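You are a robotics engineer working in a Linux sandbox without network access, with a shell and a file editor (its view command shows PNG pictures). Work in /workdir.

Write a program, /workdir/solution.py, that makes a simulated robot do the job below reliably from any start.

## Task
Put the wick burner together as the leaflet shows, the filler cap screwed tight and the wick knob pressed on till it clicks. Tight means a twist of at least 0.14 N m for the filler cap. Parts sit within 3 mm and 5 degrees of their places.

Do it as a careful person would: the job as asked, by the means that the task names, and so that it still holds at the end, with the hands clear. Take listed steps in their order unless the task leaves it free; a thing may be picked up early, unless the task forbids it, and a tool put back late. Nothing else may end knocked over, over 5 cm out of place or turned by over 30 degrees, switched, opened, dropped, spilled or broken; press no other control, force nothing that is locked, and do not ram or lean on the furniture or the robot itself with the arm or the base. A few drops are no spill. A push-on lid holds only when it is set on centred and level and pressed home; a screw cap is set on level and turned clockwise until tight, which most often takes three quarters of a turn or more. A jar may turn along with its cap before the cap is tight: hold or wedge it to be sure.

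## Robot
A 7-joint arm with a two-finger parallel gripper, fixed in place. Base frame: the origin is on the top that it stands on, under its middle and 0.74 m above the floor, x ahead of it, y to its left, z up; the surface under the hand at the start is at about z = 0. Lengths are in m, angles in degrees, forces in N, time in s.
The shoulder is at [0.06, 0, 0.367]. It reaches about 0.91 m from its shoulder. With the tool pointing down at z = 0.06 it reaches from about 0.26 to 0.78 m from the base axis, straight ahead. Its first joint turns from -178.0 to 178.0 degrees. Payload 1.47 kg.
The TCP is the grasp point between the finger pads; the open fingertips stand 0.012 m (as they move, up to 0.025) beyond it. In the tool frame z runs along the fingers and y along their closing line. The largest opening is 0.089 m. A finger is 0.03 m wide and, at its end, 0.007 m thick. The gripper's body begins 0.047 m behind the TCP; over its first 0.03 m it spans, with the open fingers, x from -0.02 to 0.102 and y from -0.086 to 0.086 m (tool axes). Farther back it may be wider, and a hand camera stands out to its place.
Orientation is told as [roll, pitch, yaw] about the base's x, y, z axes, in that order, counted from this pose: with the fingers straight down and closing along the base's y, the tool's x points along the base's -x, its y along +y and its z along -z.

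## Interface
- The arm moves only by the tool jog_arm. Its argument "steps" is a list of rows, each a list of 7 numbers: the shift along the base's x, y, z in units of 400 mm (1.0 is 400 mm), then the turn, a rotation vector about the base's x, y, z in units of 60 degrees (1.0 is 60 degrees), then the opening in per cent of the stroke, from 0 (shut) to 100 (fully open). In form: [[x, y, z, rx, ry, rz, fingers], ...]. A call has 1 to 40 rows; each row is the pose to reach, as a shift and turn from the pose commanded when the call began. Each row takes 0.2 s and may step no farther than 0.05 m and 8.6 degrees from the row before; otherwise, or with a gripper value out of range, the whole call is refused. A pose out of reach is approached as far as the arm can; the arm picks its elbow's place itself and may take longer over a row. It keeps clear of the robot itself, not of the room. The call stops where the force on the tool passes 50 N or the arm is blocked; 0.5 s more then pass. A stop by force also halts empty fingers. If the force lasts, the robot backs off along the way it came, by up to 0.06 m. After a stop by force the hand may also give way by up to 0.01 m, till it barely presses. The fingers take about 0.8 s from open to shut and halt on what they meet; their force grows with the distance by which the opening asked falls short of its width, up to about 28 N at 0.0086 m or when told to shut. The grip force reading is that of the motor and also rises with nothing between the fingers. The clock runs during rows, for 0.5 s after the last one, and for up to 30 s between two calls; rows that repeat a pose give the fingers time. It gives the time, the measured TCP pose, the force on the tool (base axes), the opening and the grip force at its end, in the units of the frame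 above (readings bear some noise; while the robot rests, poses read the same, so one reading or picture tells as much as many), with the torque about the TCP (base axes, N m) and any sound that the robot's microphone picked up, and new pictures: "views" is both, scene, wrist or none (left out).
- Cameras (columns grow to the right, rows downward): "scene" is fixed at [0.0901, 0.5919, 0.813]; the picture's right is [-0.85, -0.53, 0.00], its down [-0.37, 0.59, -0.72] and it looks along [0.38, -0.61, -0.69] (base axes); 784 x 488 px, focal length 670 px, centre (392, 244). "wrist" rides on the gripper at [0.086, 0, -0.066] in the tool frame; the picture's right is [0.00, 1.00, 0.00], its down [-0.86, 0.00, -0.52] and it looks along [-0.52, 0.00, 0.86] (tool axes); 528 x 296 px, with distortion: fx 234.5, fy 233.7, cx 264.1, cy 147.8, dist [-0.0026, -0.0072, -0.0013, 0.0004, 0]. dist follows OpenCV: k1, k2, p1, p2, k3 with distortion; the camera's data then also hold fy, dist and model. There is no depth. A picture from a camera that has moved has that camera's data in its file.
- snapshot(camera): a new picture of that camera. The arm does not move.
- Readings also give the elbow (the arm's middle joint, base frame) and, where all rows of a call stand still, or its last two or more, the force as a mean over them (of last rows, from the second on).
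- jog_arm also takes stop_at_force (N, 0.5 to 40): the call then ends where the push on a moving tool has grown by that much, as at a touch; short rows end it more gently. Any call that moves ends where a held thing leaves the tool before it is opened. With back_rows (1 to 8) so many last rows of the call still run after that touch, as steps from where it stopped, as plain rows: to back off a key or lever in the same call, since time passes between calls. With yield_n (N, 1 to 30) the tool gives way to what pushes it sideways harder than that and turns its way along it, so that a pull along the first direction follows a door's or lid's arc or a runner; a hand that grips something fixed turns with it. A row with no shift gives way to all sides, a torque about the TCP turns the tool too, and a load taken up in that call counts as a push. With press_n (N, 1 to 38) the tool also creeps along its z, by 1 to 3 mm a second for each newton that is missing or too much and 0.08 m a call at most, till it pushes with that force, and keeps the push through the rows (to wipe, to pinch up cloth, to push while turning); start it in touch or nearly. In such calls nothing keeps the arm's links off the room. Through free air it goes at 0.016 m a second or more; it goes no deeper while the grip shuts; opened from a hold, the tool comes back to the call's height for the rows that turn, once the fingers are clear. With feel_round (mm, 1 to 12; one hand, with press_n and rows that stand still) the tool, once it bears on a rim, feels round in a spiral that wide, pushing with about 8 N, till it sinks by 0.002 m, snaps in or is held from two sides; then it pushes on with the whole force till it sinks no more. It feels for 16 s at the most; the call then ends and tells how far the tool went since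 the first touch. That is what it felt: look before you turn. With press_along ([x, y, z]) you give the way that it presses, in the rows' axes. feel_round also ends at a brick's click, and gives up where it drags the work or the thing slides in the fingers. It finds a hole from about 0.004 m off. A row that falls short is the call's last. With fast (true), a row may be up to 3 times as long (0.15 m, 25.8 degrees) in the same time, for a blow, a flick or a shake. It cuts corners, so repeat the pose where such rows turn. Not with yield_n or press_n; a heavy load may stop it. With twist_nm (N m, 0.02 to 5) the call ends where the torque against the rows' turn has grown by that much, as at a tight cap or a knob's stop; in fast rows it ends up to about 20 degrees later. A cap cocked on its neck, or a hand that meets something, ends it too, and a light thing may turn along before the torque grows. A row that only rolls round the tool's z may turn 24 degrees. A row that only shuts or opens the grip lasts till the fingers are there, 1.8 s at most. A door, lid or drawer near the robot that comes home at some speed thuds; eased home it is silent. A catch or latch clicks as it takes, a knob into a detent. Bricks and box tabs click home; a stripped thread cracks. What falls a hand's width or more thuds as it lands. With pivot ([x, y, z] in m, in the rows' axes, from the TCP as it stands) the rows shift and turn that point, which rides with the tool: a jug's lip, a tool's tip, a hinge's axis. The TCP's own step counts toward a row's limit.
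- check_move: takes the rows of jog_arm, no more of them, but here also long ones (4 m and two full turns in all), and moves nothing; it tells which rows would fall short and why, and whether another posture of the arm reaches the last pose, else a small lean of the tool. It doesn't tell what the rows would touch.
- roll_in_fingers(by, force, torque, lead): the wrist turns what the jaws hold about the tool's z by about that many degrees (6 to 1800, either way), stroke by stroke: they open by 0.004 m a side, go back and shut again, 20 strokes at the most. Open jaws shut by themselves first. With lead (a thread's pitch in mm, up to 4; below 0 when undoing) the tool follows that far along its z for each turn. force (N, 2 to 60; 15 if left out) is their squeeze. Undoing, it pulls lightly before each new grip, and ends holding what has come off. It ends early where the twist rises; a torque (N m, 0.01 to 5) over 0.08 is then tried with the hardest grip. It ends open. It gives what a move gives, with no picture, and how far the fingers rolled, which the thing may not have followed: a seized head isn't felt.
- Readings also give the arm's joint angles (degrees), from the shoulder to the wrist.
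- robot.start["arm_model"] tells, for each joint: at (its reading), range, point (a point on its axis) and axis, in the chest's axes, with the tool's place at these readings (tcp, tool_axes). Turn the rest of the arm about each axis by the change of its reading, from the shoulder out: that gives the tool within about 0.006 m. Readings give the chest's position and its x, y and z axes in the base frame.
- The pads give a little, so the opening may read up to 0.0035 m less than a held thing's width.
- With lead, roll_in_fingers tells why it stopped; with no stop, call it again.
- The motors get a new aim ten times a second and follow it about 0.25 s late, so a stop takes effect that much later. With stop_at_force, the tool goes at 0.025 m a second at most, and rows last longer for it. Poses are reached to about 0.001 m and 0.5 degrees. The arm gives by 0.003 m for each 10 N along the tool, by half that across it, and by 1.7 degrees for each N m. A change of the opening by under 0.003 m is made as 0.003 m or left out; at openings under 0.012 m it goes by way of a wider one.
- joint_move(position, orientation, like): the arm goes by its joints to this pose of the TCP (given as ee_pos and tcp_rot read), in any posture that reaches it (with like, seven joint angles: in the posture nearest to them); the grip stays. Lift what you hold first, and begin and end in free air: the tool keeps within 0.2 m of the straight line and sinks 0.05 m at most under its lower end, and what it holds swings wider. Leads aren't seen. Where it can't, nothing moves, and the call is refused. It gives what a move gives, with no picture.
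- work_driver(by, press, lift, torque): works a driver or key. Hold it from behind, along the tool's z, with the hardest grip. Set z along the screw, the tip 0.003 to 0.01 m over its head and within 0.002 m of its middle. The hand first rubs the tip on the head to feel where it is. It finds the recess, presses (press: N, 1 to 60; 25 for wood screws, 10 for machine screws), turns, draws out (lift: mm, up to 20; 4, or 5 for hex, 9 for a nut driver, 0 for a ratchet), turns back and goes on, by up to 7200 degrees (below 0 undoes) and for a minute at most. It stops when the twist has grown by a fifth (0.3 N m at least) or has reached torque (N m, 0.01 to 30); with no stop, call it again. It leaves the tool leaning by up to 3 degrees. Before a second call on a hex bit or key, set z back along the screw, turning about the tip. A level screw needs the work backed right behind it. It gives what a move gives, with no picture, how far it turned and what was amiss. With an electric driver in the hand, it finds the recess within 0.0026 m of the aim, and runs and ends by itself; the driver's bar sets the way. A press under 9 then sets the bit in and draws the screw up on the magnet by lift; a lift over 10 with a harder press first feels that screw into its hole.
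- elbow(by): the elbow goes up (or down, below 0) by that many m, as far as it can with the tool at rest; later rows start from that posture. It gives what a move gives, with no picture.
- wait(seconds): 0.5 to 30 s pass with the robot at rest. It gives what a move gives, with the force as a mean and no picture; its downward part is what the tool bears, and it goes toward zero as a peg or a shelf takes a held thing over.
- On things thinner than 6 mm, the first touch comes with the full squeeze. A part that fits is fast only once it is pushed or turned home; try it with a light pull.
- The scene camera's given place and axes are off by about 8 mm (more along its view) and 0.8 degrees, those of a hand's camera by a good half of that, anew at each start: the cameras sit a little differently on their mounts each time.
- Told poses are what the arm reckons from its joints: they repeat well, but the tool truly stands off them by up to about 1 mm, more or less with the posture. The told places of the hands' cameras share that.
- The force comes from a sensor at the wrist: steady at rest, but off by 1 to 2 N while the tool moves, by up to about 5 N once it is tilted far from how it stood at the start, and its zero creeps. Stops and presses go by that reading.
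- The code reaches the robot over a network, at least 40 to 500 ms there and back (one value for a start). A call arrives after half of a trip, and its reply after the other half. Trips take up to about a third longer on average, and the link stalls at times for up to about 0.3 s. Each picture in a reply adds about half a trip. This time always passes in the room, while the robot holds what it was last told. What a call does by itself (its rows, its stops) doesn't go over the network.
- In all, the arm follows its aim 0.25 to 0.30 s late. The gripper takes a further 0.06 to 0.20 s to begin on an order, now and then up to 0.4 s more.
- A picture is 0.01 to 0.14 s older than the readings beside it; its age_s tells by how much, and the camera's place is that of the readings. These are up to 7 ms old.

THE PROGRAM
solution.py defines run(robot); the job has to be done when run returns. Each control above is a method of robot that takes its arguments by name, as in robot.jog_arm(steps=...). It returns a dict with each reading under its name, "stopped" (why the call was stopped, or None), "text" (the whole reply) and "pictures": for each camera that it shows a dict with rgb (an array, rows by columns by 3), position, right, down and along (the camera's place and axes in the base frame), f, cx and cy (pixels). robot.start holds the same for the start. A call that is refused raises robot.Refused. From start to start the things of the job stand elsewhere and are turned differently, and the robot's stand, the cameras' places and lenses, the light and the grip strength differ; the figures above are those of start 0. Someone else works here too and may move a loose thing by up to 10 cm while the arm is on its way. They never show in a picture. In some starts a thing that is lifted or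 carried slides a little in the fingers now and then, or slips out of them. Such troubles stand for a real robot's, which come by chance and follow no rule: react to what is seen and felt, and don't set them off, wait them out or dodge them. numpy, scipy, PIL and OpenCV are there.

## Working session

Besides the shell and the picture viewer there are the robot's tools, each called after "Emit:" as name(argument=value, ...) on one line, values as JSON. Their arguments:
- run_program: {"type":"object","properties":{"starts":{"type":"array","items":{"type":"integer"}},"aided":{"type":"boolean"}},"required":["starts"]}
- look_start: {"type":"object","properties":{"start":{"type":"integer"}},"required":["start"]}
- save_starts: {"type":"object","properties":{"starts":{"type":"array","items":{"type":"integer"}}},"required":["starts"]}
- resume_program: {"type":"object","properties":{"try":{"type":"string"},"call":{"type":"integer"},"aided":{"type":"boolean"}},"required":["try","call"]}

Start 0 reads:
time_s: 0.0
ee_pos: [0.4601, 0.0489, 0.2742]
tcp_rot: [0.1, 0.0, -0.1]
force: [0.0, 0.0, 0.0]
ft_torque: [0.0, 0.0, 0.0]
finger_gap: 0.0887
grip_force: 0.0
joint angles: [85.2, -32.2, -71.8, 133.7, -34.8, 62.3, -145.6]
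elbow: [0.0978, -0.146, 0.6241]
chest position: [-0.0002, 0.0001, 0.3671]
chest axes: [[1.0, 0.0004, 0.0], [-0.0004, 1.0, 0.0], [0.0, 0.0, 1.0]]
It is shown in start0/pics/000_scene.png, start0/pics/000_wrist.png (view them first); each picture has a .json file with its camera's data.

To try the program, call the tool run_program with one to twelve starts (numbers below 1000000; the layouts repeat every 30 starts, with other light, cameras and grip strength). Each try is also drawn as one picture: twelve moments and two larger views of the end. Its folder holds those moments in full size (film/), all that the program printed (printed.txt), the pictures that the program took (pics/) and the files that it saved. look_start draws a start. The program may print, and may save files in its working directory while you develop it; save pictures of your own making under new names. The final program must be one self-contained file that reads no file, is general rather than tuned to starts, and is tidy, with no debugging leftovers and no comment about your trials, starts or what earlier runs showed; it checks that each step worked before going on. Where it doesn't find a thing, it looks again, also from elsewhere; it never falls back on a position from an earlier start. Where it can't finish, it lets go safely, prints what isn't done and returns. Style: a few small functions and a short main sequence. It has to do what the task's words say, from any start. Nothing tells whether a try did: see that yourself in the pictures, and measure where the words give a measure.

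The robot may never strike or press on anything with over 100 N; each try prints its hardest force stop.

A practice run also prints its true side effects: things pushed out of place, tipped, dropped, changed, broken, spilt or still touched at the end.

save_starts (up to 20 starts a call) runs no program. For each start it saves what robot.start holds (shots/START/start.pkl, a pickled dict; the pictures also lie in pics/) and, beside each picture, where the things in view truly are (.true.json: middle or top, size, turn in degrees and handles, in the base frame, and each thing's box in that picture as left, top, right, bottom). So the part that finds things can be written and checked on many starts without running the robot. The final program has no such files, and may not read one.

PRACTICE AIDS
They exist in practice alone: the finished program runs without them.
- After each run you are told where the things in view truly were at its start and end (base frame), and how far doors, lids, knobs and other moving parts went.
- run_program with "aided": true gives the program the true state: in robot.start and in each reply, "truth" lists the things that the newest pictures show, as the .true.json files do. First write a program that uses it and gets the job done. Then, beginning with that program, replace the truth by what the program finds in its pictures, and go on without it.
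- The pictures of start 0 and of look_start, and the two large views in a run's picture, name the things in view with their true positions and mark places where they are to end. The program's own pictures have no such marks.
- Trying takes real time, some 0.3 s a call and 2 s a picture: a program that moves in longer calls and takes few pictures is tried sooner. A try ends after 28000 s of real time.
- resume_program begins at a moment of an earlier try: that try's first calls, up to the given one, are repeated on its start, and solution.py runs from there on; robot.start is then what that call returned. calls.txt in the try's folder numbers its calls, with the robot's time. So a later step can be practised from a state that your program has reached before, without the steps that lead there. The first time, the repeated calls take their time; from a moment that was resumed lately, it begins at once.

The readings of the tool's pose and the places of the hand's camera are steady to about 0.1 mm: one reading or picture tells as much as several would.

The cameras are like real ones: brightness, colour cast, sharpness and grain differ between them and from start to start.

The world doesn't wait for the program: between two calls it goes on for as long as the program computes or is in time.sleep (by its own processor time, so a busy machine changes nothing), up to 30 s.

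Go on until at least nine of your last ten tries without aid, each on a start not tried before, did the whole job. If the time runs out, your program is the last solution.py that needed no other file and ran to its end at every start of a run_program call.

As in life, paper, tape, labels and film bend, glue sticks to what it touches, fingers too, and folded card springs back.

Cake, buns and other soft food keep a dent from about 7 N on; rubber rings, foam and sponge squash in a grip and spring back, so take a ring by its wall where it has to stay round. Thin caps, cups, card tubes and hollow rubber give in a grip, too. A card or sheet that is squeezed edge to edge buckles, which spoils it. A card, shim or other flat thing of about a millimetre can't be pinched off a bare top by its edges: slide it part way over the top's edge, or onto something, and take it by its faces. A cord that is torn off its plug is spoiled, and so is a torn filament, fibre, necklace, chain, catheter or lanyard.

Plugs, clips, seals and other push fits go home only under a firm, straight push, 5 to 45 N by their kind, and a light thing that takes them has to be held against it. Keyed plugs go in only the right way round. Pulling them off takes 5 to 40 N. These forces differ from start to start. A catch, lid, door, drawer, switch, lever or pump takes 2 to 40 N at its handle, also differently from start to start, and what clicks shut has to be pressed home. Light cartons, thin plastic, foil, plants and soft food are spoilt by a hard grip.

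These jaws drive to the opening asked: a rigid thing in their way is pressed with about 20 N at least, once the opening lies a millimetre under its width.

```bash
cd /workdir && ls -laR . | head -50 && cat start0/pics/*.json
```

```text
.:
total 16
drwxr-xr-x  4 agent agent 4096 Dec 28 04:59 .
drwxr-xr-x 22 root  root  4096 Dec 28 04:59 ..
drwxr-xr-x  2 agent agent 4096 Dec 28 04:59 pics
drwxr-xr-x  3 agent agent 4096 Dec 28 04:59 start0

./pics:
total 8
drwxr-xr-x 2 agent agent 4096 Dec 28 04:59 .
drwxr-xr-x 4 agent agent 4096 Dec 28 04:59 ..

./start0:
total 12
drwxr-xr-x 3 agent agent 4096 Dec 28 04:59 .
drwxr-xr-x 4 agent agent 4096 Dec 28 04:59 ..
drwxr-xr-x 2 agent agent 4096 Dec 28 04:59 pics

./start0/pics:
total 888
drwxr-xr-x 2 agent agent   4096 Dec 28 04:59 .
drwxr-xr-x 3 agent agent   4096 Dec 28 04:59 ..
-rw-r--r-- 1 agent agent    198 Jan  1  1970 000_scene.json
-rw-r--r-- 1 agent agent 660913 Jan  1  1970 000_scene.png
-rw-r--r-- 1 agent agent    272 Jan  1  1970 000_wrist.json
-rw-r--r-- 1 agent agent 225461 Jan  1  1970 000_wrist.png
{"position": [0.0901, 0.5919, 0.813], "right": [-0.8501, -0.5267, 0.0], "down": [-0.3651, 0.5892, -0.7208], "along": [0.3796, -0.6127, -0.6932], "f": 670.4, "cx": 392.0, "cy": 244.0, "age_s": 0.052}{"position": [0.3741, 0.0484, 0.3401], "right": [0.002, 1.0, 0.0036], "down": [0.8572, -0.0036, 0.515], "along": [0.515, 0.0021, -0.8572], "f": 234.5, "cx": 264.1, "cy": 147.8, "fy": 233.7, "dist": [-0.0026, -0.0072, -0.0013, 0.0004, 0], "model": "radial", "age_s": 0.043}
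```

View /workdir/start0/pics/000_scene.png

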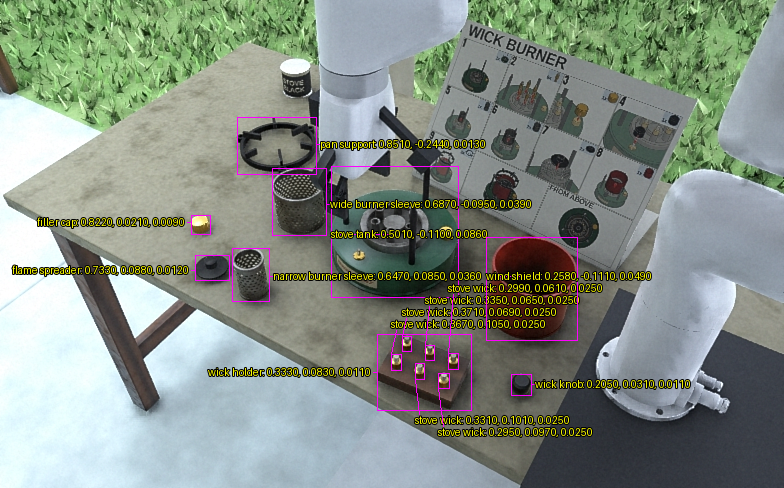

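View /workdir/start0/pics/000_wrist.png

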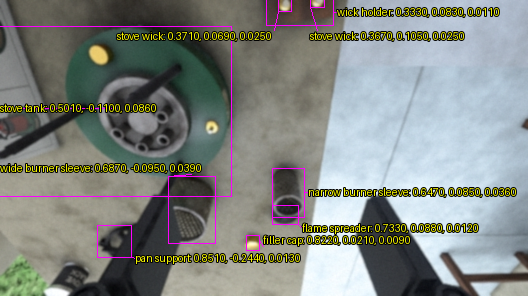

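Emit:
save_starts(starts=[0,1,2,3,4,5,6,7,8,9,10,11,12,13,14,15,16,17,18,19])

```text
shots/0: start.pkl, pics/000_scene.true.json, pics/000_wrist.true.json
shots/1: start.pkl, pics/000_scene.true.json, pics/000_wrist.true.json
shots/2: start.pkl, pics/000_scene.true.json, pics/000_wrist.true.json
shots/3: start.pkl, pics/000_scene.true.json, pics/000_wrist.true.json
shots/4: start.pkl, pics/000_scene.true.json, pics/000_wrist.true.json
shots/5: start.pkl, pics/000_scene.true.json, pics/000_wrist.true.json
shots/6: start.pkl, pics/000_scene.true.json, pics/000_wrist.true.json
shots/7: start.pkl, pics/000_scene.true.json, pics/000_wrist.true.json
shots/8: start.pkl, pics/000_scene.true.json, pics/000_wrist.true.json
shots/9: start.pkl, pics/000_scene.true.json, pics/000_wrist.true.json
shots/10: start.pkl, pics/000_scene.true.json, pics/000_wrist.true.json
shots/11: start.pkl, pics/000_scene.true.json, pics/000_wrist.true.json
shots/12: start.pkl, pics/000_scene.true.json, pics/000_wrist.true.json
shots/13: start.pkl, pics/000_scene.true.json, pics/000_wrist.true.json
shots/14: start.pkl, pics/000_scene.true.json, pics/000_wrist.true.json
shots/15: start.pkl, pics/000_scene.true.json, pics/000_wrist.true.json
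shots/16: start.pkl, pics/000_scene.true.json, pics/000_wrist.true.json
shots/17: start.pkl, pics/000_scene.true.json, pics/000_wrist.true.json
shots/18: start.pkl, pics/000_scene.true.json, pics/000_wrist.true.json
shots/19: start.pkl, pics/000_scene.true.json, pics/000_wrist.true.json
```

Emit:
look_start(start=1)

```text
time_s: 0.0
ee_pos: [0.4628, -0.0127, 0.3236]
tcp_rot: [0.0, 0.1, 0.1]
force: [0.0, 0.0, 0.0]
ft_torque: [0.0, 0.0, 0.0]
finger_gap: 0.0887
grip_force: 0.0
joint angles: [85.3, 62.6, -113.2, 125.6, 54.6, 90.9, 133.6]
elbow: [0.129, 0.2458, 0.5201]
chest position: [0.0002, -0.0, 0.3671]
chest axes: [[1.0, 0.0004, 0.0], [-0.0004, 1.0, 0.0], [0.0, 0.0, 1.0]]
pictures: runs/002_start1/pics/000_scene.png, runs/002_start1/pics/000_wrist.png
```

```bash
cd /workdir && ls shots/0 shots/0/pics && cat shots/0/pics/000_scene.true.json | python3 -m json.tool --compact; echo; python3 -c "
import pickle
d=pickle.load(open('shots/0/start.pkl','rb'))
for k,v in d.items():
    if k=='pictures':
        for c,p in v.items(): print(c,{kk:(vv if kk!='rgb' else vv.shape) for kk,vv in p.items()})
    else: print(k,v)
"; nproc; free -g; python3 -V; pip list 2>/dev/null
```

```text
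shots/0:
pics
start.pkl

shots/0/pics:
000_scene.json
000_scene.png
000_scene.true.json
000_wrist.json
000_wrist.png
000_wrist.true.json
{"time_s":0.0,"things":[{"name":"stove tank","centre":[0.501,-0.11,0.086],"size":[0.21,0.21,0.172],"yaw":171.0,"tilt":0,"foot_top_z":[0.0,0.172],"box":[331,166,458,297]},{"name":"stove wick","centre":[0.367,0.105,0.025],"size":[0.014,0.014,0.042],"yaw":-174.0,"tilt":0,"foot_top_z":[0.004,0.046],"box":[391,354,401,370]},{"name":"stove wick","centre":[0.331,0.101,0.025],"size":[0.014,0.014,0.042],"yaw":-174.0,"tilt":0,"foot_top_z":[0.004,0.046],"box":[415,363,424,379]},{"name":"stove wick","centre":[0.295,0.097,0.025],"size":[0.014,0.014,0.042],"yaw":-174.0,"tilt":0,"foot_top_z":[0.004,0.046],"box":[438,373,449,388]},{"name":"stove wick","centre":[0.371,0.069,0.025],"size":[0.014,0.014,0.042],"yaw":-174.0,"tilt":0,"foot_top_z":[0.004,0.046],"box":[402,336,411,351]},{"name":"stove wick","centre":[0.335,0.065,0.025],"size":[0.014,0.014,0.042],"yaw":-174.0,"tilt":0,"foot_top_z":[0.004,0.046],"box":[425,345,434,360]},{"name":"stove wick","centre":[0.299,0.061,0.025],"size":[0.014,0.014,0.042],"yaw":-174.0,"tilt":0,"foot_top_z":[0.004,0.046],"box":[448,353,458,369]},{"name":"narrow burner sleeve","centre":[0.647,0.085,0.036],"size":[0.049,0.049,0.072],"yaw":-175.0,"tilt":0,"foot_top_z":[0.0,0.072],"box":[232,248,269,301]},{"name":"flame spreader","centre":[0.733,0.088,0.012],"size":[0.054,0.054,0.024],"yaw":-157.0,"tilt":0,"foot_top_z":[0.0,0.024],"box":[195,255,229,280]},{"name":"wide burner sleeve","centre":[0.687,-0.095,0.039],"size":[0.09,0.09,0.078],"yaw":-179.0,"tilt":0,"foot_top_z":[0.0,0.078],"box":[272,168,326,235]},{"name":"wind shield","centre":[0.258,-0.111,0.049],"size":[0.125,0.125,0.098],"yaw":175.0,"tilt":0,"foot_top_z":[0.0,0.098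],"box":[486,237,577,340]},{"name":"pan support","centre":[0.851,-0.244,0.013],"size":[0.159,0.165,0.026],"yaw":164.0,"tilt":0,"foot_top_z":[0.0,0.026],"box":[237,117,316,174]},{"name":"filler cap","centre":[0.822,0.021,0.009],"size":[0.031,0.03,0.018],"yaw":-162.0,"tilt":0,"foot_top_z":[0.0,0.018],"box":[191,215,210,234]},{"name":"wick knob","centre":[0.205,0.031,0.011],"size":[0.026,0.026,0.021],"yaw":-149.0,"tilt":0,"foot_top_z":[0.0,0.021],"box":[511,374,531,395]},{"name":"wick holder","centre":[0.333,0.083,0.011],"size":[0.112,0.076,0.022],"yaw":-174.0,"tilt":0,"foot_top_z":[0.0,0.022],"box":[377,334,471,410]}]}

stopped None
text time_s: 0.0
ee_pos: [0.4601, 0.0489, 0.2742]
tcp_rot: [0.1, 0.0, -0.1]
force: [0.0, 0.0, 0.0]
ft_torque: [0.0, 0.0, 0.0]
finger_gap: 0.0887
grip_force: 0.0
joint angles: [85.2, -32.2, -71.8, 133.7, -34.8, 62.3, -145.6]
elbow: [0.0978, -0.146, 0.6241]
chest position: [-0.0002, 0.0001, 0.3671]
chest axes: [[1.0, 0.0004, 0.0], [-0.0004, 1.0, 0.0], [0.0, 0.0, 1.0]]
time_s 0.0
ee_pos [0.4601, 0.0489, 0.2742]
tcp_rot [0.1, 0.0, -0.1]
force [0.0, 0.0, 0.0]
ft_torque [0.0, 0.0, 0.0]
finger_gap 0.0887
grip_force 0.0
joint angles [85.2, -32.2, -71.8, 133.7, -34.8, 62.3, -145.6]
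elbow [0.0978, -0.146, 0.6241]
chest position [-0.0002, 0.0001, 0.3671]
chest axes [[1.0, 0.0004, 0.0], [-0.0004, 1.0, 0.0], [0.0, 0.0, 1.0]]
scene {'position': array([0.0901, 0.5919, 0.813 ]), 'right': array([-0.8501, -0.5267,  0.    ]), 'down': array([-0.3651,  0.5892, -0.7208]), 'along': array([ 0.3796, -0.6127, -0.6932]), 'f': 670.4, 'cx': 392.0, 'cy': 244.0, 'age_s': 0.052, 'rgb': (488, 784, 3)}
wrist {'position': array([0.3741, 0.0484, 0.3401]), 'right': array([0.002 , 1.    , 0.0036]), 'down': array([ 0.8572, -0.0036,  0.515 ]), 'along': array([ 0.515 ,  0.0021, -0.8572]), 'f': 234.5, 'cx': 264.1, 'cy': 147.8, 'fy': 233.7, 'dist': array([-0.0026, -0.0072, -0.0013,  0.0004,  0.    ]), 'model': 'radial', 'age_s': 0.043, 'rgb': (296, 528, 3)}
arm_model {'at': [85.19, -32.19, -71.82, 133.72, -34.78, 62.29, -145.6], 'range': [[-175.0, 175.0], [-116.0, 118.0], [-175.0, 175.0], [-3.0, 181.0], [-175.0, 175.0], [-95.0, 178.0], [-175.0, 175.0]], 'point': [[0.06, 0.0, 0.0], [0.06, 0.0, 0.0], [0.0469, -0.1555, 0.248], [0.0978, -0.1459, 0.2567], [0.3976, 0.0053, 0.1538], [0.3976, 0.0053, 0.1538], [0.4603, 0.0482, 0.0569]], 'axis': [[0.0, 0.0, 1.0], [-0.9965, 0.0838, 0.0], [-0.0446, -0.5309, 0.8463], [-0.2436, 0.8273, 0.5061], [0.731, 0.4996, -0.4648], [-0.5637, 0.826, 0.0013], [-0.0005, 0.0012, -1.0]], 'slides': [False, False, False, False, False, False, False], 'tcp': [0.4602, 0.0484, -0.0929], 'tool_axes': [[-1.0, 0.0016, 0.0005], [0.0016, 1.0, 0.0012], [-0.0005, 0.0012, -1.0]]}
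2
               total        used        free      shared  buff/cache   available
Mem:               3           0           3           0           0           3
Swap:              0           0           0
Python 3.13.15
```

View /workdir/runs/002_start1/pics/000_scene.png

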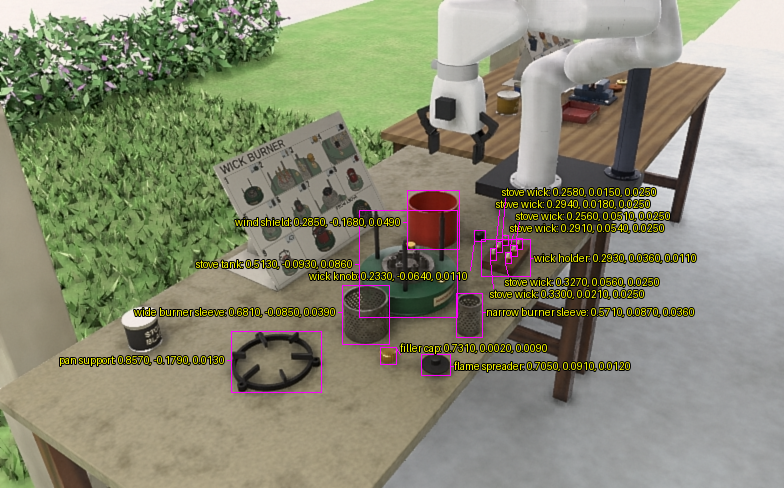

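Emit:
save_starts(starts=[20,21,22,23,24,25,26,27,28,29])

```text
shots/20: start.pkl, pics/000_scene.true.json, pics/000_wrist.true.json
shots/21: start.pkl, pics/000_scene.true.json, pics/000_wrist.true.json
shots/22: start.pkl, pics/000_scene.true.json, pics/000_wrist.true.json
shots/23: start.pkl, pics/000_scene.true.json, pics/000_wrist.true.json
shots/24: start.pkl, pics/000_scene.true.json, pics/000_wrist.true.json
shots/25: start.pkl, pics/000_scene.true.json, pics/000_wrist.true.json
shots/26: start.pkl, pics/000_scene.true.json, pics/000_wrist.true.json
shots/27: start.pkl, pics/000_scene.true.json, pics/000_wrist.true.json
shots/28: start.pkl, pics/000_scene.true.json, pics/000_wrist.true.json
shots/29: start.pkl, pics/000_scene.true.json, pics/000_wrist.true.json
```

```bash
cd /workdir && mkdir -p tmp && cat > tmp/sheet.py <<'EOF'
import cv2, numpy as np, sys
for k in range(5):
    ims=[cv2.imread(f'shots/{i}/pics/000_scene.png') for i in range(6*k,6*k+6)]
    for i,im in enumerate(ims): cv2.putText(im,str(6*k+i),(5,25),0,0.9,(0,0,255),2)
    cv2.imwrite(f'tmp/sheet{k}.png',np.vstack([np.hstack(ims[0:2]),np.hstack(ims[2:4]),np.hstack(ims[4:6])]))
EOF
python3 tmp/sheet.py; python3 - <<'EOF'
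import json,pickle
for i in range(30):
    t=json.load(open(f'/workdir/shots/{i}/pics/000_scene.true.json'))['things']
    d=pickle.load(open(f'/workdir/shots/{i}/start.pkl','rb'))
    print(i,d['ee_pos'],d['pictures']['scene']['position'],d['pictures']['scene']['f'],d['pictures']['wrist']['f'], d['joint angles'])
    print('    ', sum(x['name']=='stove wick' for x in t), [(x['name'][:9],x['centre'],x['size'],x['yaw']) for x in t if x['name'] in ('stove tank','wick holder')])
EOF
```

```text
0 [0.4601, 0.0489, 0.2742] [0.0901 0.5919 0.813 ] 670.4 234.5 [85.2, -32.2, -71.8, 133.7, -34.8, 62.3, -145.6]
     6 [('stove tan', [0.501, -0.11, 0.086], [0.21, 0.21, 0.172], 171.0), ('wick hold', [0.333, 0.083, 0.011], [0.112, 0.076, 0.022], -174.0)]
1 [0.4628, -0.0127, 0.3236] [1.5459 0.5754 0.8275] 670.4 234.5 [85.3, 62.6, -113.2, 125.6, 54.6, 90.9, 133.6]
     6 [('stove tan', [0.513, -0.093, 0.086], [0.21, 0.21, 0.172], 179.0), ('wick hold', [0.293, 0.036, 0.011], [0.112, 0.076, 0.022], -176.0)]
2 [0.4013, 0.1561, 0.3164] [1.2312 0.4432 0.7215] 668.6 234.5 [73.1, -24.8, -44.0, 135.9, -18.8, 63.8, -139.4]
     6 [('stove tan', [0.494, -0.067, 0.086], [0.21, 0.21, 0.172], -179.0), ('wick hold', [0.298, 0.082, 0.011], [0.112, 0.076, 0.022], -174.0)]
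3 [0.3733, 0.2554, 0.2807] [1.1217 0.2791 0.8792] 654.2 234.5 [37.0, -9.3, 2.2, 135.0, 0.2, 54.2, -141.2]
     6 [('stove tan', [0.5, -0.033, 0.086], [0.21, 0.21, 0.172], 170.0), ('wick hold', [0.293, 0.031, 0.011], [0.112, 0.076, 0.022], 172.0)]
4 [0.4083, 0.2177, 0.3566] [1.1956 0.3915 0.8033] 670.4 234.5 [51.2, -12.9, -17.7, 124.9, -4.3, 67.4, -144.4]
     6 [('stove tan', [0.505, -0.038, 0.086], [0.21, 0.21, 0.172], 180.0), ('wick hold', [0.312, -0.005, 0.011], [0.112, 0.076, 0.022], 173.0)]
5 [0.4622, -0.0281, 0.2643] [1.1334 0.328  0.8074] 605.8 234.5 [80.6, -42.4, -75.5, 133.4, -45.1, 67.4, -149.0]
     6 [('stove tan', [0.506, -0.112, 0.086], [0.21, 0.21, 0.172], -172.0), ('wick hold', [0.283, 0.009, 0.011], [0.112, 0.076, 0.022], -162.0)]
6 [0.4548, -0.0868, 0.3413] [ 1.1944 -0.3396  0.6964] 664.4 234.5 [-99.4, -50.7, 66.2, 124.6, 45.4, 84.1, 129.7]
     6 [('stove tan', [0.287, -0.402, 0.086], [0.21, 0.21, 0.172], 135.0), ('wick hold', [0.221, -0.183, 0.011], [0.112, 0.076, 0.022], 133.0)]
7 [0.4595, 0.0562, 0.2717] [0.0728 0.498  0.843 ] 670.4 234.5 [86.0, -31.4, -72.0, 134.0, -34.1, 61.4, -145.2]
     6 [('stove tan', [0.507, -0.041, 0.086], [0.21, 0.21, 0.172], -172.0), ('wick hold', [0.297, 0.014, 0.011], [0.112, 0.076, 0.022], -170.0)]
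8 [0.3777, -0.3731, 0.2891] [1.1061 0.5285 0.6636] 625.2 234.5 [-46.4, 6.1, -3.3, 116.1, 0.4, 57.8, 130.1]
     6 [('stove tan', [0.51, -0.084, 0.086], [0.21, 0.21, 0.172], 179.0)]
9 [0.3264, 0.2709, 0.2844] [1.2833 0.4775 1.1442] 670.4 234.5 [39.2, -14.4, 6.0, 139.3, 1.8, 55.0, -136.0]
     6 [('stove tan', [0.496, -0.108, 0.086], [0.21, 0.21, 0.172], 174.0), ('wick hold', [0.301, -0.001, 0.011], [0.112, 0.076, 0.022], 174.0)]
10 [0.3406, -0.1638, 0.3119] [1.161  0.4085 0.8031] 615.1 234.5 [-55.6, -30.2, 22.7, 145.4, 12.6, 63.3, 138.6]
     6 [('stove tan', [0.493, -0.059, 0.086], [0.21, 0.21, 0.172], 175.0), ('wick hold', [0.285, 0.047, 0.011], [0.112, 0.076, 0.022], -157.0)]
11 [0.4548, 0.0828, 0.269] [1.7807 0.4116 1.3332] 670.4 234.5 [88.9, -29.0, -71.7, 134.3, -32.2, 59.9, -142.9]
     3 [('stove tan', [0.507, -0.087, 0.086], [0.21, 0.21, 0.172], 178.0), ('wick hold', [0.308, 0.06, 0.011], [0.112, 0.076, 0.022], 175.0)]
12 [0.2779, -0.4455, 0.2971] [0.3364 0.4176 0.7865] 612.6 234.5 [-60.5, 6.5, -3.6, 114.2, 0.4, 59.2, 115.6]
     6 [('stove tan', [0.532, -0.161, 0.086], [0.21, 0.21, 0.172], 136.0)]
13 [0.3907, -0.0262, 0.3549] [-0.0299  0.7901  0.756 ] 599.9 234.5 [49.7, -41.0, -43.0, 137.3, -27.3, 76.8, -158.7]
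     6 [('stove tan', [0.456, 0.26, 0.086], [0.21, 0.21, 0.172], 179.0)]
14 [0.4589, 0.2731, 0.3366] [1.0912 0.4083 0.9324] 670.4 234.5 [26.6, 2.3, 7.9, 112.7, -0.3, 65.0, -145.4]
     6 [('stove tan', [0.503, -0.087, 0.086], [0.21, 0.21, 0.172], 177.0), ('wick hold', [0.304, 0.088, 0.011], [0.112, 0.076, 0.022], 176.0)]
15 [0.4217, -0.1903, 0.3287] [1.2072 0.2877 0.8465] 649.8 234.5 [-36.8, -11.6, 8.5, 128.9, 1.9, 62.6, 150.6]
     6 [('stove tan', [0.516, -0.029, 0.086], [0.21, 0.21, 0.172], -179.0), ('wick hold', [0.282, 0.066, 0.011], [0.112, 0.076, 0.022], -179.0)]
16 [0.4611, -0.0301, 0.2837] [1.1024 0.4807 0.7336] 664.9 234.5 [75.7, -36.8, -71.4, 132.5, -38.2, 66.5, -153.9]
     6 [('stove tan', [0.501, -0.061, 0.086], [0.21, 0.21, 0.172], 177.0), ('wick hold', [0.306, 0.041, 0.011], [0.112, 0.076, 0.022], 157.0)]
17 [0.477, -0.2405, 0.2793] [0.9642 0.537  0.8875] 642.0 234.5 [-50.7, 5.4, 21.2, 119.1, -2.4, 55.8, 151.8]
     6 [('stove tan', [0.494, -0.041, 0.086], [0.21, 0.21, 0.172], 177.0), ('wick hold', [0.301, 0.048, 0.011], [0.112, 0.076, 0.022], -175.0)]
18 [0.4621, 0.0229, 0.2935] [1.6048 0.7664 1.2261] 670.4 234.5 [73.4, -26.1, -64.4, 132.7, -26.7, 62.0, -155.3]
     6 [('stove tan', [0.503, -0.095, 0.086], [0.21, 0.21, 0.172], -180.0), ('wick hold', [0.288, 0.027, 0.011], [0.112, 0.076, 0.022], -165.0)]
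19 [0.3979, -0.018, 0.356] [0.0584 0.4057 0.8787] 642.4 234.5 [74.0, -58.5, -53.8, 133.9, -43.7, 90.0, -141.6]
     6 [('stove tan', [0.501, -0.05, 0.086], [0.21, 0.21, 0.172], -174.0), ('wick hold', [0.296, -0.003, 0.011], [0.112, 0.076, 0.022], 163.0)]
20 [0.5137, -0.1472, 0.2739] [1.0738 0.3469 0.955 ] 617.4 234.5 [58.4, 47.3, -92.5, 116.8, 49.9, 73.9, 126.3]
     6 [('stove tan', [0.502, -0.063, 0.086], [0.21, 0.21, 0.172], -175.0), ('wick hold', [0.292, 0.026, 0.011], [0.112, 0.076, 0.022], 160.0)]
21 [0.5238, -0.105, 0.2667] [1.1427 0.3629 0.9142] 636.1 234.5 [63.5, 48.3, -92.2, 117.6, 51.1, 73.5, 130.9]
     6 [('stove tan', [0.513, -0.089, 0.086], [0.21, 0.21, 0.172], -178.0), ('wick hold', [0.334, 0.096, 0.011], [0.112, 0.076, 0.022], 180.0)]
22 [0.4471, 0.2916, 0.3221] [0.4305 1.4408 0.9341] 670.4 234.5 [26.1, 3.2, 11.1, 114.0, -0.7, 62.8, -142.4]
     6 [('stove tan', [0.375, 0.323, 0.086], [0.21, 0.21, 0.172], -135.0), ('wick hold', [0.189, 0.225, 0.011], [0.112, 0.076, 0.022], -101.0)]
23 [0.472, 0.2492, 0.3123] [1.5524 0.4561 0.881 ] 670.4 234.5 [18.0, 3.2, 13.4, 115.9, -0.9, 61.0, -148.1]
     6 [('stove tan', [0.506, -0.071, 0.086], [0.21, 0.21, 0.172], -177.0), ('wick hold', [0.312, -0.005, 0.011], [0.112, 0.076, 0.022], 174.0)]
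24 [0.0147, -0.4929, 0.3289] [ 1.1323 -0.525   0.7268] 620.0 234.5 [-92.7, 4.8, -2.7, 110.9, 0.4, 64.3, 84.8]
     6 [('stove tan', [0.298, -0.421, 0.086], [0.21, 0.21, 0.172], 131.0)]
25 [0.4097, -0.2821, 0.3064] [1.3129 0.3164 1.1797] 670.4 234.5 [-41.5, -2.6, 2.6, 123.4, 0.1, 59.2, 141.0]
     6 [('stove tan', [0.51, -0.058, 0.086], [0.21, 0.21, 0.172], -176.0), ('wick hold', [0.297, -0.01, 0.011], [0.112, 0.076, 0.022], -174.0)]
26 [0.4593, -0.0554, 0.2743] [1.108  0.4027 0.9079] 663.8 234.5 [-96.2, -52.6, 74.1, 131.4, 51.9, 76.3, 131.6]
     6 [('stove tan', [0.505, -0.047, 0.086], [0.21, 0.21, 0.172], -177.0), ('wick hold', [0.294, 0.066, 0.011], [0.112, 0.076, 0.022], -159.0)]
27 [0.4543, -0.1813, 0.2773] [1.2983 0.6853 1.119 ] 670.4 234.5 [-29.6, -3.4, 4.8, 129.4, 0.4, 54.0, 155.0]
     6 [('stove tan', [0.494, 0.059, 0.086], [0.21, 0.21, 0.172], -176.0), ('wick hold', [0.285, 0.115, 0.011], [0.112, 0.076, 0.022], -155.0)]
28 [0.408, 0.3221, 0.3632] [0.9155 0.4975 0.9309] 670.4 234.5 [36.9, -0.4, 5.9, 111.4, 0.0, 68.9, -137.3]
     6 [('stove tan', [0.502, -0.097, 0.086], [0.21, 0.21, 0.172], -175.0), ('wick hold', [0.4, 0.091, 0.011], [0.112, 0.076, 0.022], -179.0)]
29 [0.3924, -0.2734, 0.347] [ 1.3828 -0.3675  1.0398] 670.4 234.5 [-17.7, -8.8, -20.7, 122.5, -3.3, 65.7, 143.4]
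     6 [('stove tan', [0.3, -0.393, 0.086], [0.21, 0.21, 0.172], 132.0), ('wick hold', [0.223, -0.187, 0.011], [0.112, 0.076, 0.022], 124.0)]
```

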